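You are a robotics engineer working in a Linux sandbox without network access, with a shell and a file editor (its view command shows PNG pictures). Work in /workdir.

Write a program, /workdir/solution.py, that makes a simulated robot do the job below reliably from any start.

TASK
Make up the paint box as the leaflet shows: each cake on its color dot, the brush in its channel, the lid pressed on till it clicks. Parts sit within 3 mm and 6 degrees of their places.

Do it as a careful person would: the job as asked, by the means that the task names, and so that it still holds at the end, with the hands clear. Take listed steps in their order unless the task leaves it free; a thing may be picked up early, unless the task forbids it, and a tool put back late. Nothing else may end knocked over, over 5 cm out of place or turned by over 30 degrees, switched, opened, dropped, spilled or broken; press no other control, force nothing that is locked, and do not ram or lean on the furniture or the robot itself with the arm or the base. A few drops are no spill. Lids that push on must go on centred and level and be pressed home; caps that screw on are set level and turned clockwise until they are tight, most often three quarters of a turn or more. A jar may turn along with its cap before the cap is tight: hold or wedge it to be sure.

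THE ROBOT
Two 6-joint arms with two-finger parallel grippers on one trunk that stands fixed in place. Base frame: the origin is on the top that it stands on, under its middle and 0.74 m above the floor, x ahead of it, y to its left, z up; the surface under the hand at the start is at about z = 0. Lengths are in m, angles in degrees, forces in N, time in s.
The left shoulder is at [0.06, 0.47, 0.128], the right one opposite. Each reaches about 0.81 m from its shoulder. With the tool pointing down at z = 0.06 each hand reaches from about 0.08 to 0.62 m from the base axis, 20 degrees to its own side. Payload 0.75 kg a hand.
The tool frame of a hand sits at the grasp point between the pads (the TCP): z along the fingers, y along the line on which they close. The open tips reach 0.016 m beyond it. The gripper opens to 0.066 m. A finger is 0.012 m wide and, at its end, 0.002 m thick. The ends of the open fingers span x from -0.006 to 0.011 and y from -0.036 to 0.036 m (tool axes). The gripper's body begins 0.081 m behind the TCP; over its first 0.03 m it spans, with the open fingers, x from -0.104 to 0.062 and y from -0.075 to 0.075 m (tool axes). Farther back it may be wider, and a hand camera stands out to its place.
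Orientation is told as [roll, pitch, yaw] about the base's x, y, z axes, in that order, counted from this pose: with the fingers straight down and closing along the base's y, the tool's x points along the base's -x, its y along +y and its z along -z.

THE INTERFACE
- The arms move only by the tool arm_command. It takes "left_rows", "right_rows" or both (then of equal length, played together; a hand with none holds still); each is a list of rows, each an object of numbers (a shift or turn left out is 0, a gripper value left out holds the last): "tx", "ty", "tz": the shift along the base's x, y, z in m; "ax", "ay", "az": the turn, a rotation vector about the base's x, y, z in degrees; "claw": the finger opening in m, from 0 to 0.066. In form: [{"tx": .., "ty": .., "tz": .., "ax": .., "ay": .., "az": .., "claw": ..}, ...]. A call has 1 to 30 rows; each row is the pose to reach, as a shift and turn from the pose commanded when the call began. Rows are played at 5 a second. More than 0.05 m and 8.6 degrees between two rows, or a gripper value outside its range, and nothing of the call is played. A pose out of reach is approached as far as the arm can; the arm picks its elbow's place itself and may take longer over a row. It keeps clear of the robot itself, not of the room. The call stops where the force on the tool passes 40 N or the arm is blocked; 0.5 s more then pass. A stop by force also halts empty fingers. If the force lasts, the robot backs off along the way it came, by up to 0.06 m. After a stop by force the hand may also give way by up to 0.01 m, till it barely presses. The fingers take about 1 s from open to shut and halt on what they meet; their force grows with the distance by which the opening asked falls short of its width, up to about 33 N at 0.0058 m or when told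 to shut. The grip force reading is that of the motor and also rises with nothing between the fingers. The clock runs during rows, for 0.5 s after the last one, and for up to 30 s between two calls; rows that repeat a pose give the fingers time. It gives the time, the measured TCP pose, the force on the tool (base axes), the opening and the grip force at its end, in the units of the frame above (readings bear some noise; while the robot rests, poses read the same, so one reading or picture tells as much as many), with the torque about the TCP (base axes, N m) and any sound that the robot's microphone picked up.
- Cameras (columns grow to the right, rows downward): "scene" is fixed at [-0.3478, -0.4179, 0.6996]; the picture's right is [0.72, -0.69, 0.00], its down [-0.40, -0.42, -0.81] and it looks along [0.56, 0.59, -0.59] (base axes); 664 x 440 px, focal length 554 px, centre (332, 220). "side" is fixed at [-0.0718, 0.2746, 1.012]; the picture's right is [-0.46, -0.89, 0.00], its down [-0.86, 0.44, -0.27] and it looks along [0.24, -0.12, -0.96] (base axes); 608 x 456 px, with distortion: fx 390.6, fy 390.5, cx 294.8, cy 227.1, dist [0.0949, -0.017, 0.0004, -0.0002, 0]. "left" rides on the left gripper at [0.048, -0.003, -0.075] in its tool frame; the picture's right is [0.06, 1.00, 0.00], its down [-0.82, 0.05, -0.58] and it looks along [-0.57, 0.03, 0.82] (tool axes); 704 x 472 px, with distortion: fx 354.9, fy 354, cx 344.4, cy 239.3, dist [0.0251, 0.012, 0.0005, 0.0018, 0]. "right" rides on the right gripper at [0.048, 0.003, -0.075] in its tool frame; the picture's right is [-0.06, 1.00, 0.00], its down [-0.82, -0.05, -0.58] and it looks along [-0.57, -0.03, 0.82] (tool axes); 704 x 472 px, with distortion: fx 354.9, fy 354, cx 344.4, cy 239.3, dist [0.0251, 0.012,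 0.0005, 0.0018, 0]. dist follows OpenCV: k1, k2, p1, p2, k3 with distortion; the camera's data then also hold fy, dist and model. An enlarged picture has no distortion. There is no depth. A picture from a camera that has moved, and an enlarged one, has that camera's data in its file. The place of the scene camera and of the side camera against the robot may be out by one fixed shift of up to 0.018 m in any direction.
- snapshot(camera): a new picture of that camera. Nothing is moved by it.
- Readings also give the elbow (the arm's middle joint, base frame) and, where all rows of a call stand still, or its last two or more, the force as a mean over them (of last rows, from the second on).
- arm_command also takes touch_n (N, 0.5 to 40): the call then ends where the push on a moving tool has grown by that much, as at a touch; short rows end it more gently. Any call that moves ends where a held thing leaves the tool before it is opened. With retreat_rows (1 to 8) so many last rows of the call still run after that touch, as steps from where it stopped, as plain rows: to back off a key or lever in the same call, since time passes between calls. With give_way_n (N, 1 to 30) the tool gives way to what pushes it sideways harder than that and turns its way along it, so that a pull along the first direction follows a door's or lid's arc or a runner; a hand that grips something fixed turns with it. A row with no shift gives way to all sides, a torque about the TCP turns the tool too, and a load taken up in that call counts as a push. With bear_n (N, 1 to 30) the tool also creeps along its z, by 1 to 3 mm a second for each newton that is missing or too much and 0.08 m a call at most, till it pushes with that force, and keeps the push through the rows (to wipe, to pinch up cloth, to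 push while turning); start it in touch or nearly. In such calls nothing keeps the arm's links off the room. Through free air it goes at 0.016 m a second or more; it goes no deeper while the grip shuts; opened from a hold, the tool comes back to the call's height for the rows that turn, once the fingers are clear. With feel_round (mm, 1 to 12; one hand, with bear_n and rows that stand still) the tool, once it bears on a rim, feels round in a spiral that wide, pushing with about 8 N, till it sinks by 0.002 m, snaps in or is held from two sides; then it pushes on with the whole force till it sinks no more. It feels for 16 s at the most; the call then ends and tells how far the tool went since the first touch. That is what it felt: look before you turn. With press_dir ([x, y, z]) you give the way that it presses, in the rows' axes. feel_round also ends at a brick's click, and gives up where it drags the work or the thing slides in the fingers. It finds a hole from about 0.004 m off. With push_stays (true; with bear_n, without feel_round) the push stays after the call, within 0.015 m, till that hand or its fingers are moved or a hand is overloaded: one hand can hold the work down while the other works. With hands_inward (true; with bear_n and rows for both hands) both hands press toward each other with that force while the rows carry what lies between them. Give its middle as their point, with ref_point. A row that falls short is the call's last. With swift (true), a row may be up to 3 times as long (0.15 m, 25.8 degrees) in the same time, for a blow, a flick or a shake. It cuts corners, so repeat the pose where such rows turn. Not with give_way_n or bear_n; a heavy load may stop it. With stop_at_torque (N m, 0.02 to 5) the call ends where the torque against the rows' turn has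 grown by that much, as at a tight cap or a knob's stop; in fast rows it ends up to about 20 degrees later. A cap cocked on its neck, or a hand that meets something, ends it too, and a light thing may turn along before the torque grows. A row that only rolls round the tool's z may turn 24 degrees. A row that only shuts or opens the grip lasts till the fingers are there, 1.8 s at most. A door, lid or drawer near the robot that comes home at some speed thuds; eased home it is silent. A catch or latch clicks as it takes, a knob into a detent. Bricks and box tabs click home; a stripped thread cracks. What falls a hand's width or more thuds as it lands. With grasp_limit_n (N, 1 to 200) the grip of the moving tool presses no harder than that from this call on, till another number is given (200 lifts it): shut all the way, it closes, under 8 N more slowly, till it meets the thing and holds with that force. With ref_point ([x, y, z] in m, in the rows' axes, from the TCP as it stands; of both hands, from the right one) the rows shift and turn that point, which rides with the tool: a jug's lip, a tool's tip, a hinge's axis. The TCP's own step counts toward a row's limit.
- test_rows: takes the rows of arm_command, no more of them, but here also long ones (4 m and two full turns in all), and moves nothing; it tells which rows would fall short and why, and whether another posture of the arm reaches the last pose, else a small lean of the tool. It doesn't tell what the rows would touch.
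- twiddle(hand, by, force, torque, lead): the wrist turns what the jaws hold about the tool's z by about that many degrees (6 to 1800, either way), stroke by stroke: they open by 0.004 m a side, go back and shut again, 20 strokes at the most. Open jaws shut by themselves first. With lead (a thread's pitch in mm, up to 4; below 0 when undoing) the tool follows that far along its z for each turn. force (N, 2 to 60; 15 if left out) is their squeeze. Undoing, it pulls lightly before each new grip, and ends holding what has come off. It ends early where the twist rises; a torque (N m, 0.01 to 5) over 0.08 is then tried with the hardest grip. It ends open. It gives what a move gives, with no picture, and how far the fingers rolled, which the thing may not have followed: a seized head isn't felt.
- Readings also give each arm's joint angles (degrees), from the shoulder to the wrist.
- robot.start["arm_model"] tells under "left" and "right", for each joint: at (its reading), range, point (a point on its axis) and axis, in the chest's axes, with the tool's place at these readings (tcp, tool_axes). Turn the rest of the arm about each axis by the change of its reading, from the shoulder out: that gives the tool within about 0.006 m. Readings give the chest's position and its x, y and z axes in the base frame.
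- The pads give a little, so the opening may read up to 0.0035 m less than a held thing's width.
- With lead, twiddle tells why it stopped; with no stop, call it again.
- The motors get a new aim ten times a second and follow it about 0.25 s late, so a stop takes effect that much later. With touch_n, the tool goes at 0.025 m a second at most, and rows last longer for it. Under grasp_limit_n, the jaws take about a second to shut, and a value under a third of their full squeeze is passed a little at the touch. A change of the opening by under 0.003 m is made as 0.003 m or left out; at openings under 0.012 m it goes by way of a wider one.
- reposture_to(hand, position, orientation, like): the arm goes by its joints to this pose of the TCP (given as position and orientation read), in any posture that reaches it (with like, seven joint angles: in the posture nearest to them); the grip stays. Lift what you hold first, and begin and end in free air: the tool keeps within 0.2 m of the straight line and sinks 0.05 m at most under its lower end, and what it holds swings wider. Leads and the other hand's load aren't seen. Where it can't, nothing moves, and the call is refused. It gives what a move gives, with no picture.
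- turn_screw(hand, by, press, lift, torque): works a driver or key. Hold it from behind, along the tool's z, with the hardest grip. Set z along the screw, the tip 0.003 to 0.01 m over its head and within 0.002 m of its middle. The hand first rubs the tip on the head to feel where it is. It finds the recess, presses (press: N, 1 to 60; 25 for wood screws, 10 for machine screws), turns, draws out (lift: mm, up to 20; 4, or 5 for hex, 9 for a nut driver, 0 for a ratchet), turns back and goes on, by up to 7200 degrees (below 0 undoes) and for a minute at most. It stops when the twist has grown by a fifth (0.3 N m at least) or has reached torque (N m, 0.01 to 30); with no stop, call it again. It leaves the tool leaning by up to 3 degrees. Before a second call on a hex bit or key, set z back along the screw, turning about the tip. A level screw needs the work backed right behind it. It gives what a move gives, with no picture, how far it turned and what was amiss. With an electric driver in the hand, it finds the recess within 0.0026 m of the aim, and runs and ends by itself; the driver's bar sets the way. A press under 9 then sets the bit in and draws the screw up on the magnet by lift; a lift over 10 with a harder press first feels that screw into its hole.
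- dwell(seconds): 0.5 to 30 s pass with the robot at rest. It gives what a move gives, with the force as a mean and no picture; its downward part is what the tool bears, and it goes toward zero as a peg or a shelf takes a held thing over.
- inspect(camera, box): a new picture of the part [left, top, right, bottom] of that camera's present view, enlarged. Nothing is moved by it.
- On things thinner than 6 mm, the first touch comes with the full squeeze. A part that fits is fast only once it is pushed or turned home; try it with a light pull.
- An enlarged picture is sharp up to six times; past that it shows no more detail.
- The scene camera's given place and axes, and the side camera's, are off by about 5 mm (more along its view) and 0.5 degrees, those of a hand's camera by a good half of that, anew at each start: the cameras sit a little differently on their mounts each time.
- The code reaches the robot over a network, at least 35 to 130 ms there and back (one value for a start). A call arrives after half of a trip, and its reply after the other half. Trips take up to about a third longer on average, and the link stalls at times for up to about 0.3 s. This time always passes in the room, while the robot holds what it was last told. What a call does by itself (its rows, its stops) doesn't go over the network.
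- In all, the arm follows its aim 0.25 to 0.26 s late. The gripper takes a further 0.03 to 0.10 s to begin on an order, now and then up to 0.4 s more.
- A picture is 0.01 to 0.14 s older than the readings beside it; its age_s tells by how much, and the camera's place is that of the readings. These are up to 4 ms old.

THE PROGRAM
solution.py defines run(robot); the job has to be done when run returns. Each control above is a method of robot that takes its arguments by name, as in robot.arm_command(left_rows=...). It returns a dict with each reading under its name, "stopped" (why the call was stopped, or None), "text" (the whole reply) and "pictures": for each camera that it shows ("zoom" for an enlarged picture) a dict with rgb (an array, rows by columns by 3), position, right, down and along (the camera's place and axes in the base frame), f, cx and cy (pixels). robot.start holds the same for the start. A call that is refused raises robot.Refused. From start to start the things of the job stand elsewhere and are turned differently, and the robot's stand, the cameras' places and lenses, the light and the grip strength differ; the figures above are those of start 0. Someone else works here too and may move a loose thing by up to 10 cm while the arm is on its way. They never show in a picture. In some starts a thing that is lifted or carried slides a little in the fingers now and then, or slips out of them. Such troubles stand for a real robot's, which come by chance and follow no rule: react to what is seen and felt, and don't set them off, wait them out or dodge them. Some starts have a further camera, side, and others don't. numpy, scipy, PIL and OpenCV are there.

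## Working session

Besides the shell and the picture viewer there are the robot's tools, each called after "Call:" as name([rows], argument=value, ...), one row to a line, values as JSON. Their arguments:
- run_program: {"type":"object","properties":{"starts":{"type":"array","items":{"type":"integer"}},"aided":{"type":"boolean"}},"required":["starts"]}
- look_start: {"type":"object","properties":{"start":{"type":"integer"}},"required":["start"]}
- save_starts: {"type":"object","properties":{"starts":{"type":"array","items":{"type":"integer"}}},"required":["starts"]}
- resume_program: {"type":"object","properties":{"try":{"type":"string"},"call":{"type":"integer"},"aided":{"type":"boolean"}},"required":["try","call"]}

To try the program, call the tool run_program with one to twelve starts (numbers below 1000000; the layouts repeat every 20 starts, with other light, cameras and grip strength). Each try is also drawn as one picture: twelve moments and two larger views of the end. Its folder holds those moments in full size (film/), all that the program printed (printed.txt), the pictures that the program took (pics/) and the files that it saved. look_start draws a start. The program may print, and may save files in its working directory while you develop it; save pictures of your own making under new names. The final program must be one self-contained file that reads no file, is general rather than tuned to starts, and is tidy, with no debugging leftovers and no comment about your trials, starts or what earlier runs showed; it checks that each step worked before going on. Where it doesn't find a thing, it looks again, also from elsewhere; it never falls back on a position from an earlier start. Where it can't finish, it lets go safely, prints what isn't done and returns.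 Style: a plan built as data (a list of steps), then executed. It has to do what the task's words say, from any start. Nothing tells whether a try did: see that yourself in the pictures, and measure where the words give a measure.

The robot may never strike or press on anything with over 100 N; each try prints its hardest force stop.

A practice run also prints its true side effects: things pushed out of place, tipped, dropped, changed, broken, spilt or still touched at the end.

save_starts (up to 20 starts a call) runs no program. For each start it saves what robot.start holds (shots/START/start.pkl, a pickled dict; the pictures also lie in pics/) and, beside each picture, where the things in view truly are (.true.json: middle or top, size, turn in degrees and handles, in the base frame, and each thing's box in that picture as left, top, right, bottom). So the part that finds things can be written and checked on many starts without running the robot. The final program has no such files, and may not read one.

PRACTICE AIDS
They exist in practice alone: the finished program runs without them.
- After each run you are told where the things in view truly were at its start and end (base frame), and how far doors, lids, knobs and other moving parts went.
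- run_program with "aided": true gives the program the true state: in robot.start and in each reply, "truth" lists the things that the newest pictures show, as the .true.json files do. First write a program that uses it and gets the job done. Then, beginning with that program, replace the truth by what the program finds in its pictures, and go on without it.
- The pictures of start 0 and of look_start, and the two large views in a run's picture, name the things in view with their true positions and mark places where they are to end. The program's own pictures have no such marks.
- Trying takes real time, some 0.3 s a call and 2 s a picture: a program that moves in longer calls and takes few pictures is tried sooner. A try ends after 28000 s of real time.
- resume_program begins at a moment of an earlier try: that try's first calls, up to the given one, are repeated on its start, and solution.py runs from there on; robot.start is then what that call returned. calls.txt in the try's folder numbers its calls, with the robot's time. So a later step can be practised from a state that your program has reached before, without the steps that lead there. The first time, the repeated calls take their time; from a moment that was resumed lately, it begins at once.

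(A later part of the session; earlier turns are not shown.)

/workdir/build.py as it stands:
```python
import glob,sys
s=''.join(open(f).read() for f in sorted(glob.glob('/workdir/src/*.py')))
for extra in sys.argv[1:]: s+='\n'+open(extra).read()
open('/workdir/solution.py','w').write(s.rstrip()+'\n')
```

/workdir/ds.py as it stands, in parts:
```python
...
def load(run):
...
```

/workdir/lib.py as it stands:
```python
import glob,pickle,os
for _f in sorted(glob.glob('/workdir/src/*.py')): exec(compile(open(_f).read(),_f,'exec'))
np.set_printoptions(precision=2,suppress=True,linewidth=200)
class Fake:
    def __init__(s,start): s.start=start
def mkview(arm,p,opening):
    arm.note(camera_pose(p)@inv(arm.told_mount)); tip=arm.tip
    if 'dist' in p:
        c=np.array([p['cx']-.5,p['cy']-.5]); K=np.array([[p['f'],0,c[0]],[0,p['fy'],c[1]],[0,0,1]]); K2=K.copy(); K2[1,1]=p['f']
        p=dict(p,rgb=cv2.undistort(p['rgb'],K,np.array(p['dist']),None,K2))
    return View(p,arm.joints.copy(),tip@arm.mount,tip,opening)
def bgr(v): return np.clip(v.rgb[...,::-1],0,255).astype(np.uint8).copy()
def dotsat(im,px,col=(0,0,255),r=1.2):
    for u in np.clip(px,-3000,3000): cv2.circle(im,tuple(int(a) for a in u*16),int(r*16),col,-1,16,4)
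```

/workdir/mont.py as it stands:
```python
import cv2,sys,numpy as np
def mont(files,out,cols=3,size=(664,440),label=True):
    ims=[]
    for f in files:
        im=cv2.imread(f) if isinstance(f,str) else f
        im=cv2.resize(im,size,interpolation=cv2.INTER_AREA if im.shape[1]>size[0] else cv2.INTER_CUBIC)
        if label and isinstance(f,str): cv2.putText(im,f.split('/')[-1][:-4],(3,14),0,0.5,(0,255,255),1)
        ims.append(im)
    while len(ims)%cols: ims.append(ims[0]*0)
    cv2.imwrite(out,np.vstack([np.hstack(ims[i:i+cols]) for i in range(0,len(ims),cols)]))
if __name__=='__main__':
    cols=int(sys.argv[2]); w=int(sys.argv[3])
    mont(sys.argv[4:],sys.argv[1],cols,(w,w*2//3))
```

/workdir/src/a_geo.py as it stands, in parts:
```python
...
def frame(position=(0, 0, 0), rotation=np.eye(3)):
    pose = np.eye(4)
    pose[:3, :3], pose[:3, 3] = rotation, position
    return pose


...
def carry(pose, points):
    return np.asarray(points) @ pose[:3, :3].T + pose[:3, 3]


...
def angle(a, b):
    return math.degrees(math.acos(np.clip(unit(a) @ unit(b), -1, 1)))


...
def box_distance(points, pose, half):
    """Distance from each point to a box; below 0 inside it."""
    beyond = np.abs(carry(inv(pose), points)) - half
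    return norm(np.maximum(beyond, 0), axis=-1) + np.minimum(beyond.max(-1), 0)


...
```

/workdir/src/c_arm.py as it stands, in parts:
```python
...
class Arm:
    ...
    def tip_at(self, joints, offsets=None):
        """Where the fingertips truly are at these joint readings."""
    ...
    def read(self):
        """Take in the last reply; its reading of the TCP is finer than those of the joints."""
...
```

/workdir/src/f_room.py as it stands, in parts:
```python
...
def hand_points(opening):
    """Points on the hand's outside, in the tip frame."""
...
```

View /tmp/m.png

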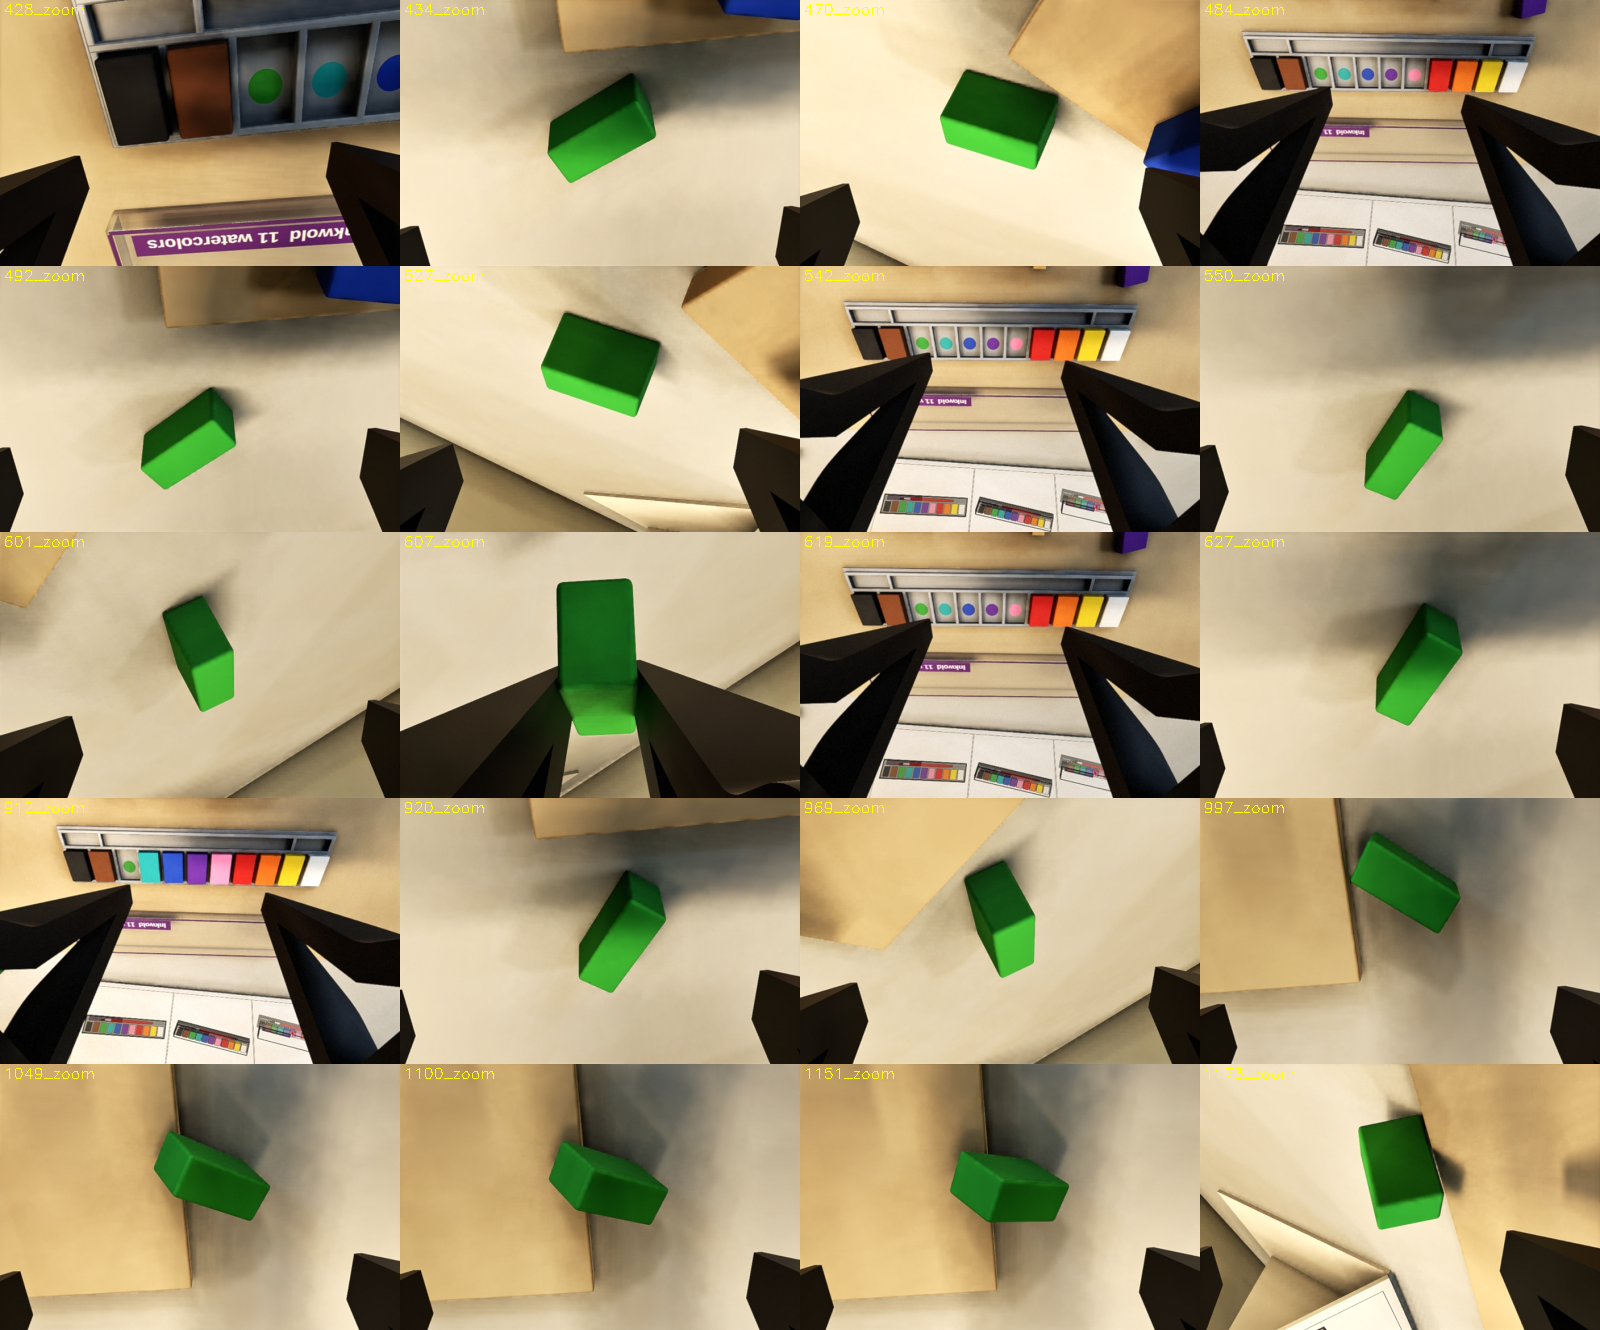

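```bash
cd /workdir && cat x7.py | head -30; python3 build.py dev.py x7.py && wc -l solution.py
```

```text
_run=run; _init=Bench.__init__; BEN=[None]
def init(self,robot): _init(self,robot); BEN[0]=self; watch(self)
Bench.__init__=init
_attempt=attempt
def attempt(bench,step,troubles):
    if step.action in (check_cakes,place_brush,close_lid): save(bench)
    say('STEP',step.what)
    return _attempt(bench,step,troubles)
def run(robot):
    robot=Spy(robot)
    try: _run(robot)
    except Exception: say(traceback.format_exc()); print(traceback.format_exc()[-600:])
    finally: dump(robot,BEN[0])
2146 solution.py
```

Call:
run_program(starts=[134], aided=true)

```text
start 134: the program ran to its end; ended at 1170 s after 1077 calls; force stops 0; side effects: none; picture: runs/035_start134/film.png
truly, at the start (base frame, m): paint cake middle [0.195, 0.306, 0.016], turned -175.0 degrees; paint cake middle [0.27, -0.175, 0.016], turned 18.0 degrees; paint cake middle [0.253, 0.221, 0.016], turned 28.0 degrees; paint cake middle [0.342, -0.166, 0.016], turned 119.0 degrees; paint cake middle [0.319, -0.257, 0.016], turned 41.0 degrees; paint cake middle [0.207, 0.144, 0.016], turned -74.0 degrees; paint cake middle [0.383, -0.227, 0.016], turned 81.0 degrees; paint cake middle [0.42, 0.287, 0.011], turned -90.0 degrees; paint cake middle [0.429, -0.271, 0.01], turned -154.0 degrees; paint cake middle [0.203, -0.125, 0.016], turned -83.0 degrees; paint cake middle [0.172, 0.201, 0.011], turned -134.0 degrees; paint brush middle [0.202, 0.02, 0.022], turned -90.0 degrees; paint case lid middle [0.363, 0.02, 0.018], turned -90.0 degrees; paint kit board middle [0.297, 0.02, 0.011], turned -90.0 degrees; paint case middle [0.272, 0.02, 0.013], turned -90.0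 degrees; timer battery middle [0.36, -0.367, 0.029], turned -90.0 degrees
truly, at the end (base frame, m): paint cake middle [0.274, 0.149, 0.019], turned 90.0 degrees; paint cake middle [0.274, 0.125, 0.019], turned -90.0 degrees; paint cake middle [0.274, 0.1, 0.019], turned -90.0 degrees; paint cake middle [0.274, 0.077, 0.019], turned 90.0 degrees; paint cake middle [0.275, 0.052, 0.019], turned -90.0 degrees; paint cake middle [0.275, 0.028, 0.019], turned -90.0 degrees; paint cake middle [0.275, 0.004, 0.019], turned -90.0 degrees; paint cake middle [0.275, -0.02, 0.019], turned 91.0 degrees; paint cake middle [0.275, -0.044, 0.019], turned -90.0 degrees; paint cake middle [0.276, -0.067, 0.019], turned 90.0 degrees; paint cake middle [0.276, -0.091, 0.019], turned -89.0 degrees; paint brush middle [0.25, 0.029, 0.017], turned -90.0 degrees; paint case lid middle [0.268, 0.028, 0.021], turned -89.0 degrees; day cup middle [0.21, -0.374, 0.015], turned -90.0 degrees; day cup middle [0.267, -0.341, 0.015], turned -101.0 degrees; day cup middle [0.21, -0.447, 0.015], turned -90.0 degrees
Trying to put the green cake on its dot: the fingers closed to 0 mm on the green cake
Trying to put the green cake on its dot: the fingers closed to 0 mm on the green cake
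Trying to put the green cake on its dot: the fingers closed to 0 mm on the green cake
Trying to put the green cake on its dot: the green cake wasn't at its place any more
Trying to have every cake on its dot: the fingers closed to 0 mm on the green cake
Trying to have every cake on its dot: the green cake wasn't at its place any more
Done: the cakes and the brush are in, and the lid has clicked shut.
```

```bash
cd /workdir && awk '/STEP put the green/,/STEP put the (teal|turq|cyan)/' runs/035_start134/log.txt | cut -c1-220 | head -70; echo ......; awk '/STEP have every/,/STEP lay the brush/' runs/035_start134/log.txt | cut -c1-220 | head -60
```

```text
 385| 77 STEP put the green cake on its dot
 385| 77 green right [440.63 -263.34 9.13]
 391| 78   see green [439.68 -263.77 10.57] tilt 89.75 score [0.96]
 428| 79   see green [438.44 -263.19 12.48] tilt 89.69 score [0.73]
 431| 79   grasp off [-0.19 0.01 -0.93 0.04 -0.41 0.27] lean 45.74 reach 431.15
 432| 79   held 0.00
 433| 79 TROUBLE put the green cake on its dot the fingers closed to 0 mm on the green cake
 440| 80   find case [-0.01 0.23 -0.57 0.00 0.00 -0.07] 0.99
 442| 80 green right [438.44 -263.19 12.48]
 448| 81   see green [453.63 -272.10 10.53] tilt 89.84 score [1.00]
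 485| 82   see green [452.40 -271.89 12.29] tilt 89.70 score [0.76]
 489| 82   grasp off [0.12 -1.05 -0.66 0.13 -0.50 -0.29] lean 49.83 reach 439.46
 490| 82   held 0.00
 491| 82 TROUBLE put the green cake on its dot the fingers closed to 0 mm on the green cake
 498| 83   find case [0.19 0.14 -0.13 0.00 0.00 -0.01] 0.99
 500| 83 green right [452.40 -271.89 12.29]
 506| 84   see green [467.73 -279.63 10.38] tilt 89.87 score [1.01]
 544| 85   see green [466.22 -279.45 12.62] tilt 89.61 score [0.72]
 548| 85   grasp off [0.42 -1.04 -0.13 0.30 -0.14 -0.25] lean 50.04 reach 448.56
 549| 85   held 0.00
 550| 85 TROUBLE put the green cake on its dot the fingers closed to 0 mm on the green cake
 557| 86   find case [0.05 -0.04 -0.15 0.00 0.00 -0.06] 1.00
 559| 86 green right [466.22 -279.45 12.62]
 567| 87   see green None tilt None score []
 572| 88 TROUBLE put the green cake on its dot the green cake wasn't at its place any more
 578| 89   find case [0.23 -0.22 0.14 0.00 0.00 0.09] 0.98
 578| 89 STEP put the teal cake on its dot
......
 783|121 STEP have every cake on its dot
 787|122   find case [-0.54 0.76 -0.16 0.00 0.00 -0.18] 0.99
 787|122   shows white [-0.12 0.23 0.01 0.00 -0.00 -0.03] 0.98 True
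 787|122   shows yellow [0.03 0.33 0.00 0.00 -0.00 0.14] 1.00 True
 787|122   shows orange [-0.34 -0.21 0.00 0.00 -0.00 -0.11] 1.00 True
 787|122   shows red [-0.25 -0.19 -0.00 0.00 0.00 -0.85] 1.00 True
 787|122   shows black [0.08 0.15 -0.01 0.01 0.00 0.11] 0.96 True
 787|122   shows brown [0.26 -0.08 -0.00 0.00 0.00 -0.03] 1.00 True
 787|122   shows teal [-0.10 -0.11 -0.00 0.00 0.00 1.13] 1.00 True
 787|122   shows blue [-0.07 -0.25 0.00 0.00 -0.00 -0.16] 1.00 True
 787|122   shows purple [0.24 -0.13 -0.00 0.00 0.00 -0.51] 1.00 True
 787|122   shows pink [-0.12 0.01 0.00 0.00 -0.00 0.61] 1.00 True
 789|122 green right [481.53 -286.53 9.29]
 798|123   see green [480.36 -286.61 10.79] tilt 89.95 score [0.98]
 832|124   see green [480.27 -285.94 13.03] tilt 88.18 score [0.69]
 836|124   grasp off [0.72 0.79 -0.26 -0.05 -0.53 0.35] lean 51.63 reach 458.53
 837|124   held 0.00
 838|124 TROUBLE have every cake on its dot the fingers closed to 0 mm on the green cake
 847|125   find case [0.31 -0.38 -0.01 0.00 0.00 0.09] 0.99
 851|126   find case [0.12 -0.25 -0.07 0.00 0.00 -0.01] 0.99
 851|126   shows white [-0.26 0.17 0.00 -0.00 -0.00 -0.02] 0.98 True
 851|126   shows yellow [-0.03 0.35 0.00 0.00 0.00 0.13] 1.00 True
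 851|126   shows orange [-0.40 -0.18 0.00 0.00 -0.00 -0.24] 0.98 True
 851|126   shows red [-0.25 -0.13 -0.00 -0.00 0.00 -0.78] 1.00 True
 851|126   shows black [0.10 0.02 -0.00 0.01 0.00 0.11] 0.98 True
 851|126   shows brown [0.33 -0.14 -0.00 0.00 0.00 -0.07] 1.00 True
 851|126   shows teal [-0.02 -0.09 -0.00 0.00 -0.00 0.99] 1.00 True
 851|126   shows blue [-0.15 -0.19 -0.00 0.00 0.00 -0.07] 1.00 True
 851|126   shows purple [0.42 -0.10 -0.00 0.00 -0.00 -0.52] 1.00 True
 851|126   shows pink [-0.20 0.06 0.00 -0.00 -0.00 0.74] 1.00 True
 853|126 green right [480.27 -285.94 13.03]
 862|127   see green None tilt None score []
 867|128 TROUBLE have every cake on its dot the green cake wasn't at its place any more
 873|129   find case [-0.25 0.02 -0.07 0.00 0.00 -0.04] 0.99
 877|130   find case [0.12 0.01 -0.02 0.00 0.00 -0.00] 0.99
 877|130   shows white [-0.33 0.17 0.00 -0.00 -0.00 -0.01] 0.98 True
 877|130   shows yellow [0.09 0.36 0.00 0.00 0.00 0.26] 1.00 True
 877|130   shows orange [-0.31 -0.16 0.00 0.00 -0.00 -0.16] 1.00 True
 877|130   shows red [-0.24 -0.10 -0.00 -0.00 0.00 -0.86] 1.00 True
 877|130   shows black [0.09 -0.00 -0.01 0.01 0.00 0.03] 0.98 True
 877|130   shows brown [0.39 -0.15 0.00 0.00 -0.00 -0.04] 0.98 True
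 877|130   shows teal [-0.09 -0.07 -0.00 0.00 0.00 1.05] 1.00 True
 877|130   shows blue [-0.07 -0.17 -0.00 0.00 -0.00 -0.17] 1.00 True
 877|130   shows purple [0.25 -0.10 -0.00 -0.00 0.00 -0.49] 1.00 True
 877|130   shows pink [-0.12 0.06 0.00 -0.00 -0.00 0.68] 1.00 True
 879|130 green right [494.16 -293.12 9.55]
 888|131   see green [494.19 -293.08 10.79] tilt 89.74 score [0.95]
 923|132   see green [493.04 -292.94 12.06] tilt 89.54 score [0.90]
 928|132   grasp off [-0.51 -0.52 -0.26 0.03 0.29 -0.15] lean 49.99 reach 467.70
 929|132   held 32.20
 931|133   grip [3.99 1.27 4.77] [-0.31 1.27 1.46 -16.22 2.79 10.58] 0.88
 936|133   set down [288.69 -255.71 18.69] lean 28.22 tilt 14.96
 941|134   grip [4.08 1.33 5.06] [0.09 0.06 0.29 -0.00 -0.04 0.06] 0.75
 944|134   down [-0.02 0.57 0.51]
 946|134 green right [288.68 -255.43 19.15]
 951|135   see green [288.74 -257.58 15.16] tilt 0.08 score [1.03]
 955|136   see green [288.67 -257.42 15.36] tilt 0.18 score [1.02]
 958|136   grasp off [0.66 -0.26 -0.49 1.12 -0.81 -0.17] lean 0.24 reach 312.14
 959|136   held 30.00
 961|137   grip [-0.02 -0.01 -0.34] [0.32 -0.01 -0.33 -0.02 -0.06 0.04] 1.00
```

```bash
cd /workdir && cat dev.py ds.py; cat src/e_cakes.py
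```

```text
import pickle,time,traceback,base64
np.set_printoptions(precision=2,suppress=True,linewidth=200)
LOG=[]; TAG=['']; LINES=[]; SPY=[None]; MOVES=[]
def fmt(a):
    if isinstance(a,(float,np.floating)): return '%.2f'%a
    if isinstance(a,(np.ndarray,list,tuple)) and len(a) and not isinstance(a[0],str): return '['+' '.join('%.2f'%x for x in np.ravel(a))+']'
    return str(a)
def say(*a,quiet=False):
    LINES.append('%4d|%3d '%(SPY[0].n,len(LOG)-1)+' '.join(fmt(x) for x in a))
class Spy:
    def __init__(s,robot): s.r=robot; s.start=robot.start; s.Refused=robot.Refused; s.n=0; s.truth=robot.start.get('truth'); SPY[0]=s; s.time=0
    def __getattr__(s,name):
        def f(**kw):
            s.n+=1; r=getattr(s.r,name)(**kw)
            if 'truth' in r: s.truth=r['truth']
            s.time=r.get('time',s.time)
            if name in('arm_command','test_rows','dwell'):
                extra=[l for l in r['text'].split('\n') if not l.startswith(('time','left_','right_','chest','left joints','right joints','every row is in'))]
                if extra: say('   [%s]'%name,' | '.join(extra)[:260 if name!='test_rows' else 110])
            if name=='inspect': s.pic={k:v for k,v in r['pictures']['zoom'].items() if k!='rgb'}
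            return r
        return f
_look=Arm.look
def look(self,*a,**k):
    v=_look(self,*a,**k); v.n=self.robot.n
    LOG.append(dict(n=self.robot.n,h=self.name,tag=TAG[0],pic=self.robot.pic,joints=v.joints,eye=v.eye,tip=v.tip,opening=v.opening,balance=self.balance,truth=self.robot.truth,state=STATE[0]())); return v
STATE=[lambda:None]
Arm.look=look
_steer=Arm.steer
def steer(self,path,**k):
    m=dict(h=self.name,q0=self.joints.copy(),aim0=self.aim.copy(),lead0=self.lead.copy(),path=np.array(path),k=k,tip0=self.tip)
    r=_steer(self,path,**k)
    MOVES.append(dict(m,n=self.robot.n,q1=self.joints.copy(),aim1=self.aim.copy(),cut=r,tip1=self.tip,want=self.tip_at(path[-1]),force=self.reply[self.name+'_wrist_force'])); return r
Arm.steer=steer
def dump(robot,b):
    st={k:v for k,v in robot.start.items()}
    st['pictures']={c:{**p,'rgb':np.zeros((p['rgb'].shape[0],p['rgb'].shape[1],0),np.uint8)} for c,p in st['pictures'].items()}
    pickle.dump(dict(start=st,log=LOG,cal=cal_of(b),moves=MOVES,saved=SAVED),open('log.pkl','wb'))
    say('END time',robot.time)
    open('log.txt','w').write('\n'.join(LINES)+'\n')
SAVED={}
def save(b):
    SAVED[SPY[0].n]=pickle.dumps(dict(arms={n:{k:v for k,v in a.__dict__.items() if k not in('robot','reply')} for n,a in b.arms.items()},
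        active=b.active and b.active.name,rest={k:v for k,v in b.__dict__.items() if k not in('arms','active','sightings','open_views')}))
    say('SAVED')
def restore(robot,blob):
    d=pickle.loads(base64.b64decode(blob)); b=Bench.__new__(Bench); b.__dict__.update(d['rest']); b.sightings={}; b.arms={}
    for n,v in d['arms'].items():
        a=Arm.__new__(Arm); a.__dict__.update(v); a.robot=robot; a.reply=robot.start; b.arms[n]=a
    b.active=b.arms.get(d['active']); return b
def watch(b):
    STATE[0]=lambda:dict(case=b.case,board=b.board,parts=dict(b.parts),held=b.held,cakes=dict(b.cakes),filled=dict(b.filled))
def cal_of(b): return {a.name:(a.mount,a.offsets,b.case,a.base) for a in b.arms.values()}
exec(open('/workdir/lib.py').read())
from mont import mont
def load(run):
    d=pickle.load(open(run+'/log.pkl','rb'))
    fs=sorted(glob.glob(run+'/pics/*_zoom.png'),key=lambda f:int(f.split('/')[-1].split('_')[0]))
    if len(fs)==len(d['log'])+1: fs=fs[1:]
    for i,(e,f) in enumerate(zip(d['log'],fs)): e['file']=f; e['i']=i
    if len(fs)!=len(d['log']): print('count mismatch',run,len(fs),len(d['log']))
    arms={}
    if os.path.exists(run+'/gains.pkl'):
        G=pickle.load(open(run+'/gains.pkl','rb'))
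        for e in d['log']: g=G[e['h']]*GREY; e['balance']=g/g.min()
    for n in d['cal'] if 'left' in d['start']['pictures'] and 'arm_model' in d['start'] else ():
        a=Arm(Fake(d['start']),n); a.mount,a.offsets,a.case=d['cal'][n][:3]
        if len(d['cal'][n])>3: a.base=d['cal'][n][3]
        arms[n]=a
    return d,arms
def view(e,arms=None):
    p=dict(e['pic'],rgb=cv2.imread(e['file'])[...,::-1])
    if arms is None: v=View(p,e['joints'],e['eye'],e['tip'],e['opening'],e.get('balance',np.ones(3)))
    else:
        a=arms[e['h']]; tip=a.tip_at(e['joints']); v=View(p,e['joints'],tip@a.mount,tip,e['opening'],e.get('balance',np.ones(3)))
    v.n=e['n']; v.i=e['i']; return v
RUNS=['runs/005_start20']+sorted(glob.glob('runs/006_*'))
def truth_of(e,arm,d):
    """true cake centres in this arm's frame, by colour (matched to the start list)"""
    T0=[t for t in d['start']['truth'] if t['name']=='paint cake']
    cy=[t for t in d['start']['truth'] if t['name']=='paint brush'][0]['centre'][1]*1000
    M=arm.case@inv(frame((272,cy,9)))
    now=[t for t in (e['truth'] or []) if t['name']=='paint cake']
    out={}
    for c,t in zip(COLOURS,T0):
        if any(norm(np.subtract(u['centre'],t['centre']))<0.002 for u in now): out[c]=(carry(M,np.array(t['centre'])*1000),t)
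    return out
def ortho(v,pose,xr,yr,k=5,z=0):
    """rows = x, cols = y of the pose's frame"""
    ys=np.arange(yr[0],yr[1],1/k); xs=np.arange(xr[0],xr[1],1/k)
    P=np.stack([*np.meshgrid(xs,ys,indexing='ij'),np.full((len(xs),len(ys)),z)],-1)
    px=v.project(carry(pose,P)); im=np.clip(v.sample(px),0,255).astype(np.uint8)[...,::-1].copy()
    im[((px<0)|(px>v.size-1)).any(-1)]=0
    return im
def ticks(im,xr,yr,k=5,step=10):
    for y in range(int(np.ceil(yr[0]/step))*step,int(yr[1]),step):
        u=int((y-yr[0])*k); cv2.line(im,(u,0),(u,8),(0,0,0)); cv2.putText(im,str(y),(u+2,18),0,.35,(0,0,0))
    for x in range(int(np.ceil(xr[0]/5))*5,int(xr[1]),5):
        u=int((x-xr[0])*k); cv2.line(im,(0,u),(8,u),(0,0,0)); cv2.putText(im,str(x),(10,u+3),0,.35,(0,0,0))
    return im
# ------------------------------------------------------------------ finding cakes

# A cake's frame has x along its length, y across it and z through its thickness.
BEVEL = 1.0
GROUND = toned(np.array([205.0, 190.0, 160.0]))
COMPASS = np.array([turn(Z * a)[0, :2] for a in range(0, 360, 12)])
ATTITUDES = np.array([turn(Z * yaw) @ turn(Y * pitch) @ turn(X * roll)
                      for yaw in range(0, 360, 9) for pitch in (0, 14, 28, 42, 90)
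                      for roll in range(-75, 91, 15) if yaw < 180 or pitch % 90])


class Blob:
    """A patch of a picture that has a cake's colour, size and shape."""

    def __init__(self, view, contour, colour, height):
        self.view, self.hull = view, cv2.convexHull(contour)[:, 0].astype(float)
        self.place, self.area = view.on_plane(self.hull.mean(0), height)[0], cv2.contourArea(contour)
        self.pose, self.merit = None, 0.0                # of the cake, once it has been fitted
        self.extent = (self.hull @ COMPASS.T).max(0) + 0.5
        self.weight = min(view.scale(self.place) / 4, 1)
        self.doubt = 0.1 if colour == "white" else 0.6   # the price of leaving out shaded faces
        self.sharpness = np.percentile(view.sharpness[contour[:, 0, 1], contour[:, 0, 0]], (5, 20)).mean()


def likeness(view, colour):
    """A picture in which this colour is high, and the levels at which to cut it."""
    hue, saturation, value = np.moveaxis(view.hsv, 2, 0)
    if colour == "white":
        return view.rgb[..., 2] * (saturation < 0.22), np.arange(110, 254, 4)
    if colour == "black":
        return (1 - value) * (saturation * value < 0.075), np.arange(0.6, 0.92, 0.02)
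    first, last = np.add(TINTS[colour][:2], (-4, 9 if colour == "pink" else 2))
    lowest = {"pink": 0.05, "yellow": 0.45, "orange": 0.5}.get(colour, 0.35)
    return saturation * ((hue - first) % 360 < last - first), np.arange(lowest, min(lowest + 0.4, 0.85), 0.03)


def find_blobs(view, colour, height=BOARD + 4, trim=1.0):
    """The patches that could be this cake, wholly in view, those with the sharpest outline first.

    What is narrower than twice `trim` is cut off them: wires, the brush, or the cake's own dot.
    """
    picture, levels = likeness(view, colour)
    blocked = cv2.dilate(view.fingers, np.ones((5, 5), np.uint8))
    blocked[[0, -1]], blocked[:, [0, -1]] = 1, 1
    trim = max(trim, {"black": 2.5, "red": 4.5}.get(colour, 0))
    size = int(view.scale(view.on_plane(view.size / 2, BOARD)[0]) * trim) * 2 + 3
    disc = cv2.getStructuringElement(cv2.MORPH_ELLIPSE, (size, size))
    found = []
    for level in levels:
        mask = (picture > level).astype(np.uint8)
        mask &= cv2.dilate(cv2.morphologyEx(mask, cv2.MORPH_OPEN, disc), np.ones((size // 5 * 2 + 1,) * 2))
        for contour in cv2.findContours(mask, cv2.RETR_LIST, cv2.CHAIN_APPROX_NONE)[0]:
            area = -cv2.contourArea(contour, True)
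            if area < 120 or blocked[contour[:, 0, 1], contour[:, 0, 0]].any():
                continue
            blob = Blob(view, contour, colour, height)
            ray = unit(blob.place - view.eye[:3, 3])
            flat = (view.on_plane(blob.hull, blob.place[2]) - view.eye[:3, 3])
            flat *= norm(blob.place - view.eye[:3, 3]) / (flat @ ray)[:, None]
            flat = (flat @ np.linalg.svd(ray[None])[2][1:].T).astype(np.float32)
            width, length = sorted(cv2.minAreaRect(flat)[1])
            if area > 0.88 * cv2.contourArea(blob.hull.astype(np.float32)) and 10 < width < 33 and 19 < length < 43 \
                    and 230 < cv2.contourArea(flat) < 930:
                found.append(blob)
    best = []
    for blob in sorted(found, key=lambda b: -b.sharpness):
        areas = [other.area for other in best if norm(blob.place - other.place) < 12]
        if not areas or len(areas) < 3 and blob.area > 1.2 * max(areas):    # a shadow's edge may be the sharpest
            best.append(blob)
    return [blob for blob in best if shade_fits(blob, colour)]


def shade_fits(blob, colour):
    """Whether a patch has this tint and, as tells orange from brown, the brightness against the ground."""
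    middle = blob.hull.mean(0)
    inside = blob.view.sample(np.vstack([middle + (blob.hull - middle) * k for k in (0.2, 0.5, 0.7)]))
    around = blob.view.sample(middle + (blob.hull - middle) * 1.7)
    ratio = np.percentile(inside.max(1), 75) / np.percentile(around.max(1), 70)
    low, high = {"orange": (0.88, 9), "brown": (0.15, 0.88), "white": (0.97, 9), "black": (0, 0.45)}.get(colour, (0, 9))
    return low < ratio < high and tinted(to_hsv(np.median(inside, 0)), colour)


def blob_by_edges(view, pose, colour):
    """The patch of a cake whose pose is nearly known, by its edges alone: shade can spoil its colour."""
    tint = tint_at(view, pose)
    pose, share = track([view], lambda v, p: cake_edges(v, p, colour, tint), pose,
                        [2, 2, 1, 1, 1, 3], (2, 1.5, 0.8, 0.5), 4)
    mask = view.shape(carry(pose, SIGNS * (CAKE_HALF - 0.3)))
    contours = cv2.findContours(mask, cv2.RETR_LIST, cv2.CHAIN_APPROX_NONE)[0]
    return [Blob(view, contour, colour, pose[2, 3]) for contour in contours if share > 0.7]


def cake_edges(view, pose, colour, tint, others=()):
    """The edges of a cake that a view shows; `tint` is its colour in that view, if it lies on bare ground."""
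    eye, outline = carry(inv(pose), view.eye[:3, 3]), ANY
    if tint is not None:
        to_ground = GROUND - toned(tint)
        outline = {"white": DARKER, "black": BRIGHTER}.get(colour, unit(to_ground - to_ground.mean()))
    rows = []
    for axis in range(3):
        way, first, second = np.roll(np.eye(3), -axis, 0)
        for a, b in itertools.product((first, -first), (second, -second)):
            middle, span = (a + b) * (CAKE_HALF - BEVEL), way * (CAKE_HALF - 2)
            sight = unit(eye - middle)
            facing = sorted([a @ sight, b @ sight])
            count = int(CAKE_HALF[axis] * math.sqrt(1 - (way @ sight) ** 2))
            if facing[0] < 0 < facing[1]:
                out = np.cross(way, sight)
                out = unit(out * np.sign(out @ (a + b)))
                shaded = colour == "white" and (a if a @ sight > 0 else b) @ pose[2, :3] < 0.5
                contrast = ANY if shaded else outline
            elif facing[0] > 0.08:
                out, contrast = unit(a + b + (b - a) * 0.4 * ((a - b) @ pose[2, :3])), ANY
            else:
                continue
            middle = middle + out * BEVEL
            if count:
                rows.append(Edges.line(middle - span, middle + span, out, contrast, count))
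    edges = Edges(rows, ratios=True)
    points = carry(pose, edges.points)
    keep = view.shows(points, 3 + view.f / 250)
    for other, half in others:
        keep &= ~hidden(points, view.eye[:3, 3], other, half)
    return edges.only(keep)


def cake_top_edges(view, pose, colour, others):
    edges = cake_edges(view, pose, colour, None, others)
    return edges.only(edges.points[:, 2] > 0)


def tint_at(view, pose):
    return np.median(view.sample(view.project(carry(pose, SIGNS * (5, 3, 1)))), 0)


def depth_below(pose):
    """How far a cake reaches under its middle."""
    return np.abs(pose[..., 2, :3]) @ (CAKE_HALF - BEVEL) + BEVEL


def tilt_of(pose):
    return math.degrees(math.acos(min(abs(pose[2, 2]), 1.0)))


def outline_misfit(blob, places, attitudes):
    """How far a patch reaches beyond cakes so posed, in mm, toward each point of the compass."""
    view, corners = blob.view, SIGNS * (CAKE_HALF - BEVEL)
    points = places[:, None] + corners @ np.swapaxes(attitudes, 1, 2)
    beyond = (blob.extent - view.project(points) @ COMPASS.T) / view.scale(blob.place) - BEVEL
    up = attitudes[:, 2] * (np.abs(attitudes[:, 2]) == np.abs(attitudes[:, 2]).max(1, keepdims=True))
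    whole, top = beyond.min(1), np.where((up @ corners.T > 0)[..., None], beyond, np.inf).min(1)
    return np.where((whole < 0) & (np.abs(top) + blob.doubt < -whole), top - blob.doubt, whole)


def cake_guesses(blobs, floors):
    """Resting poses that roughly give these outlines: the best level ones and the best tilted ones."""
    blob = blobs[-1]
    level = np.abs(ATTITUDES[:, 2]).max(1) > 0.999
    groups = [(floor, ATTITUDES[level] if floor == floors[-1] else ATTITUDES) for floor in floors]
    attitudes = np.vstack([group for _, group in groups])
    heights = np.concatenate([floor + depth_below(group) for floor, group in groups])
    pixels = np.tile(blob.hull.mean(0), (len(attitudes), 1))
    for _ in range(3):
        places = blob.view.on_plane(pixels, heights[:, None])
        pixels += outline_misfit(blob, places, attitudes) @ COMPASS * 2 / len(COMPASS) * blob.view.scale(blob.place)
    costs = sum(np.log1p(np.abs(outline_misfit(each, places, attitudes)) / 0.7).mean(1) * each.weight
                for each in blobs)
    guesses = {True: [], False: []}
    for k in np.argsort(costs)[:400]:
        is_level = bool(np.abs(attitudes[k, 2]).max() > 0.999)
        pose = frame(places[k], attitudes[k])
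        kept = guesses[is_level]
        if len(kept) < (3 if is_level else 5) and not any(alike(pose, other, 4, 17) for other in kept):
            kept.append(pose)
    return guesses


def alike(pose, other, shift, spin):
    """Whether two poses of a cake are the same to within a shift and a turn."""
    return norm(pose[:3, 3] - other[:3, 3]) < shift and \
        np.abs(np.diag(pose[:3, :3].T @ other[:3, :3])).min() > math.cos(math.radians(spin))


def fit_cake(blobs, colour, floors=(0.0, BOARD)):
    """The resting pose of a cake seen in some patches, and how well the pictures agree (0 to 1)."""
    views = [blob.view for blob in blobs]
    tints = {blob.view: tint_at(blob.view, frame(blob.place)) for blob in blobs}

    def edges(view, pose):
        return cake_edges(view, pose, colour, tints[view])

    fits = []
    for level, guesses in cake_guesses(blobs, floors).items():
        for guess in guesses:
            spin = np.where(np.abs(guess[2, :3]) > 0.9, 6, 0.3) if level else [6, 6, 6]
            pose, share = track(views, edges, guess, np.r_[2, 2, 2, spin], (2.0, 1.5, 0.8, 0.5), 4)
            astray = [np.minimum(np.abs(outline_misfit(blob, pose[None, :3, 3], pose[None, :3, :3])), 1.5).mean()
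                      for blob in blobs]
            foot = np.abs(pose[2, 3] - depth_below(pose) - floors[:-1]).min()
            afloat = 0 if level else max(foot - 2, 0) + max(10 - tilt_of(pose), 0) / 2
            fits.append((share - 0.25 * np.average(astray, weights=[blob.weight for blob in blobs])
                         - 0.02 * afloat + 0.06 * level, pose))
    score, pose = max(fits, key=lambda fit: fit[0])
    return pose, score


def top_is_tinted(view, pose, colour):
    """Whether a view has a cake's colour toward the corners of its top, where its dot can't give it."""
    corners = view.sample(view.project(carry(pose, SIGNS[1::2] * (11, 6, CAKE_HALF[2]))))
    return tinted(to_hsv(corners), colour).sum() >= 2


def shows_cake(view, colour, filled):
    """Whether a view, told in the case's frame, has a cake's colour and outline at its seat."""
    others = [(pose, CAKE_HALF) for name, pose in filled.items() if name != colour]
    pose, share = track([view], lambda v, p: cake_top_edges(v, p, colour, others), filled[colour],
                        [1, 1, 0.1, 0.1, 0.1, 1], (2, 1.2, 0.7), 4)
    say("  shows", colour, gap(pose, well(colour)), share, top_is_tinted(view, pose, colour))
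    return share > 0.5 and np.abs(gap(pose, well(colour))[:2]).max() < 3 and top_is_tinted(view, pose, colour)


def held_cake(view, colour, expected):
    """A cake's pose in the tip frame.  Between the pads it mostly slides and rolls, but it can also stick askew."""
    tint = tint_at(view, view.tip @ expected)
    across = np.abs(expected[1, :3]) > 0.9

    def fit(x, z, roll, skew=0):
        guess = view.tip @ moved(expected, (x, 0, z), (skew, roll, 0))
        pose, share = track([view], lambda v, p: cake_edges(v, p, colour, tint), guess,
                            np.r_[np.where(across, 0.3, 0.6), [2 if skew else 0.1] * 3], (2.0, 1.2, 0.7, 0.4), 4)
        grip = inv(view.tip) @ pose
        return grip, share - 0.01 * norm(gap(grip, expected) / (1, 1, 1, 2, 2, 2))

    best = fit(0, 0, 0)
    if best[1] < 0.75:
        best = best_fit([best, *(fit(0, 0, 0, skew) for skew in (-14, -6, 6, 14))])
    if best[1] < 0.75:
        slips = itertools.product((-6, -3, 0, 3, 6), (0, 4), range(-30, 31, 10))
        best = best_fit([best, *itertools.starmap(fit, slips)])
    return best
```

```bash
cd /workdir && cat > t11.py <<'EOF'
exec(open('ds.py').read())
d,arms=load('runs/035_start134')
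last=None
for e in d['log']:
    cups=[np.round(t['centre'],3).tolist() for t in (e['truth'] or []) if t['name']=='day cup' and abs(t['centre'][0]-0.275)<0.03 and t['centre'][1]>-0.37]
    if cups and cups!=last: print(e['i'],e['n'],e['h'],cups); last=cups
    elif cups: lastseen=(e['i'],e['n']); print('  same',lastseen,end='')
print()
for i in (79,82,85,124,132):
    e=d['log'][i]; c=e['state']['cakes']['green']; t=e['tip']
    print(i,'tip',t[:3,3],'z',t[:3,2],'y',t[:3,1],'cake x',c[:3,0],'skew',90-angle(t[:3,1],Z))
import json
for s in range(20):
    T=[]
    for f in glob.glob(f'shots/{s}/pics/*.true.json'):
        j=json.load(open(f)); j=j if isinstance(j,list) else j.get('things',j)
        T+=[t for t in j if 'leaflet' in t['name']]
    seen=set()
    for t in T:
        k=t['name']
        if k in seen: continue
        seen.add(k); print(s,{a:b for a,b in t.items() if a!='box'})
EOF
python3 t11.py 2>&1 | cut -c1-260
```

```text
0 3 left [[0.28, -0.353, 0.015]]
  same (8, 21)  same (9, 25)  same (10, 29)  same (11, 33)  same (12, 37)  same (13, 39)  same (16, 45)  same (17, 47)  same (18, 49)  same (19, 51)  same (20, 55)  same (21, 59)  same (22, 63)  same (23, 67)  same (26, 81)  same (27, 85)  same (28, 92)  same 
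  same (134, 941)  same (135, 951)  same (136, 955)  same (137, 961)  same (138, 966)  same (139, 973)  same (140, 977)
79 tip [ 412.56 -262.12   45.55] z [ 0.71  0.03 -0.7 ] y [-0.43  0.81 -0.4 ] cake x [-0.46  0.89 -0.  ] skew -23.599992296351857
82 tip [ 424.95 -271.75   44.18] z [ 0.76  0.09 -0.65] y [-0.43  0.81 -0.39] cake x [-0.46  0.89 -0.  ] skew -23.186480210614334
85 tip [ 440.63 -280.82   45.66] z [ 0.75  0.14 -0.64] y [-0.49  0.78 -0.39] cake x [-0.52  0.85 -0.  ] skew -23.242190369942435
124 tip [ 437.88 -290.29   37.02] z [ 0.71  0.13 -0.69] y [ 0.5  -0.77  0.38] cake x [-0.52  0.85  0.  ] skew 22.40094514940357
132 tip [ 466.64 -294.18   45.48] z [ 0.74  0.17 -0.65] y [-0.51  0.76 -0.39] cake x [-0.54  0.84 -0.  ] skew -23.026705460475483
1 {'name': 'paint box leaflet', 'centre': [0.571, -0.103, 0.133], 'size': [0.42, 0.193, 0.265], 'yaw': -101.0, 'tilt': 0, 'foot_top_z': [0.0, 0.265]}
2 {'name': 'paint box leaflet', 'centre': [0.567, -0.111, 0.133], 'size': [0.42, 0.193, 0.265], 'yaw': -103.0, 'tilt': 0, 'foot_top_z': [0.0, 0.265]}
3 {'name': 'paint box leaflet', 'centre': [0.558, 0.01, 0.133], 'size': [0.42, 0.193, 0.265], 'yaw': -94.0, 'tilt': 0, 'foot_top_z': [0.0, 0.265]}
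4 {'name': 'paint box leaflet', 'centre': [0.524, 0.135, 0.133], 'size': [0.42, 0.193, 0.265], 'yaw': -90.0, 'tilt': 0, 'foot_top_z': [0.0, 0.265]}
6 {'name': 'paint box leaflet', 'centre': [0.565, 0.086, 0.133], 'size': [0.42, 0.193, 0.265], 'yaw': -84.0, 'tilt': 0, 'foot_top_z': [0.0, 0.265]}
7 {'name': 'paint box leaflet', 'centre': [0.547, 0.022, 0.133], 'size': [0.42, 0.193, 0.265], 'yaw': -96.0, 'tilt': 0, 'foot_top_z': [0.0, 0.265]}
8 {'name': 'paint box leaflet', 'centre': [0.59, -0.007, 0.133], 'size': [0.42, 0.193, 0.265], 'yaw': -91.0, 'tilt': 0, 'foot_top_z': [0.0, 0.265]}
9 {'name': 'paint box leaflet', 'centre': [0.553, -0.119, 0.133], 'size': [0.42, 0.193, 0.265], 'yaw': -98.0, 'tilt': 0, 'foot_top_z': [0.0, 0.265]}
10 {'name': 'paint box leaflet', 'centre': [0.569, -0.111, 0.133], 'size': [0.42, 0.193, 0.265], 'yaw': -97.0, 'tilt': 0, 'foot_top_z': [0.0, 0.265]}
11 {'name': 'paint box leaflet', 'centre': [0.589, 0.003, 0.133], 'size': [0.42, 0.193, 0.265], 'yaw': -89.0, 'tilt': 0, 'foot_top_z': [0.0, 0.265]}
13 {'name': 'paint box leaflet', 'centre': [0.569, -0.106, 0.133], 'size': [0.42, 0.193, 0.265], 'yaw': -85.0, 'tilt': 0, 'foot_top_z': [0.0, 0.265]}
14 {'name': 'paint box leaflet', 'centre': [0.589, 0.061, 0.133], 'size': [0.42, 0.193, 0.265], 'yaw': -96.0, 'tilt': 0, 'foot_top_z': [0.0, 0.265]}
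15 {'name': 'paint box leaflet', 'centre': [0.558, 0.073, 0.133], 'size': [0.42, 0.193, 0.265], 'yaw': -93.0, 'tilt': 0, 'foot_top_z': [0.0, 0.265]}
16 {'name': 'paint box leaflet', 'centre': [0.592, -0.026, 0.133], 'size': [0.42, 0.193, 0.265], 'yaw': -87.0, 'tilt': 0, 'foot_top_z': [0.0, 0.265]}
17 {'name': 'paint box leaflet', 'centre': [0.578, -0.024, 0.133], 'size': [0.42, 0.193, 0.265], 'yaw': -83.0, 'tilt': 0, 'foot_top_z': [0.0, 0.265]}
18 {'name': 'paint box leaflet', 'centre': [0.536, -0.04, 0.133], 'size': [0.42, 0.193, 0.265], 'yaw': -92.0, 'tilt': 0, 'foot_top_z': [0.0, 0.265]}
19 {'name': 'paint box leaflet', 'centre': [0.557, -0.103, 0.133], 'size': [0.42, 0.193, 0.265], 'yaw': -95.0, 'tilt': 0, 'foot_top_z': [0.0, 0.265]}
```

```bash
cd /workdir && cat > t11.py <<'EOF'
exec(open('ds.py').read())
d,arms=load('runs/035_start134')
for e in d['log']:
    cups=[np.round(t['centre'],3).tolist() for t in (e['truth'] or []) if t['name']=='day cup' and abs(t['centre'][0]-0.275)<0.03 and t['centre'][1]>-0.37]
    if e['i']>136: print(e['i'],e['n'],e['h'],cups)
cup=(frame((280,-353,15)),np.array([25,25,15.]))
res=[]
for m in d['moves']:
    a=arms[m['h']]
    if m['h']=='right':
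        res.append((min(box_distance(carry(a.tip_at(q),hand_points(66)),*cup).min() for q in m['path']),m['n']))
print(sorted(res)[:8])
EOF
python3 t11.py 2>&1 | cut -c1-400; grep -n "see red" runs/035_start134/log.txt | head
```

```text
137 961 right [[0.267, -0.341, 0.015]]
138 966 right [[0.267, -0.341, 0.015]]
139 973 right [[0.267, -0.341, 0.015]]
140 977 right [[0.267, -0.341, 0.015]]
141 983 left []
142 987 left []
143 991 left []
144 998 left []
145 1002 left []
146 1016 left []
147 1020 left []
148 1024 left []
149 1028 left []
150 1032 left []
151 1036 left []
152 1040 left []
153 1047 left []
154 1051 left []
155 1062 left []
156 1073 left []
[(np.float64(4.1412984145853), 843), (np.float64(12.606157584044155), 831), (np.float64(16.02934777390135), 833), (np.float64(19.724451057704925), 835), (np.float64(19.819561197823703), 834), (np.float64(19.905200712906048), 836), (np.float64(20.69245958277179), 839), (np.float64(36.80897671880716), 939)]
70: 211| 48   see red [349.55 -160.31 15.88] tilt 0.09 score [0.99]
71: 215| 49   see red [349.45 -160.36 16.36] tilt 0.11 score [1.02]
79: 236| 52   see red [317.26 4.14 14.28] tilt 0.03 score [1.03]
80: 240| 53   see red [317.23 4.21 14.86] tilt 0.03 score [1.01]
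88: 262| 56   see red [255.74 253.95 15.39] tilt 0.10 score [1.04]
89: 266| 57   see red [255.48 253.83 17.07] tilt 0.02 score [0.89]
```

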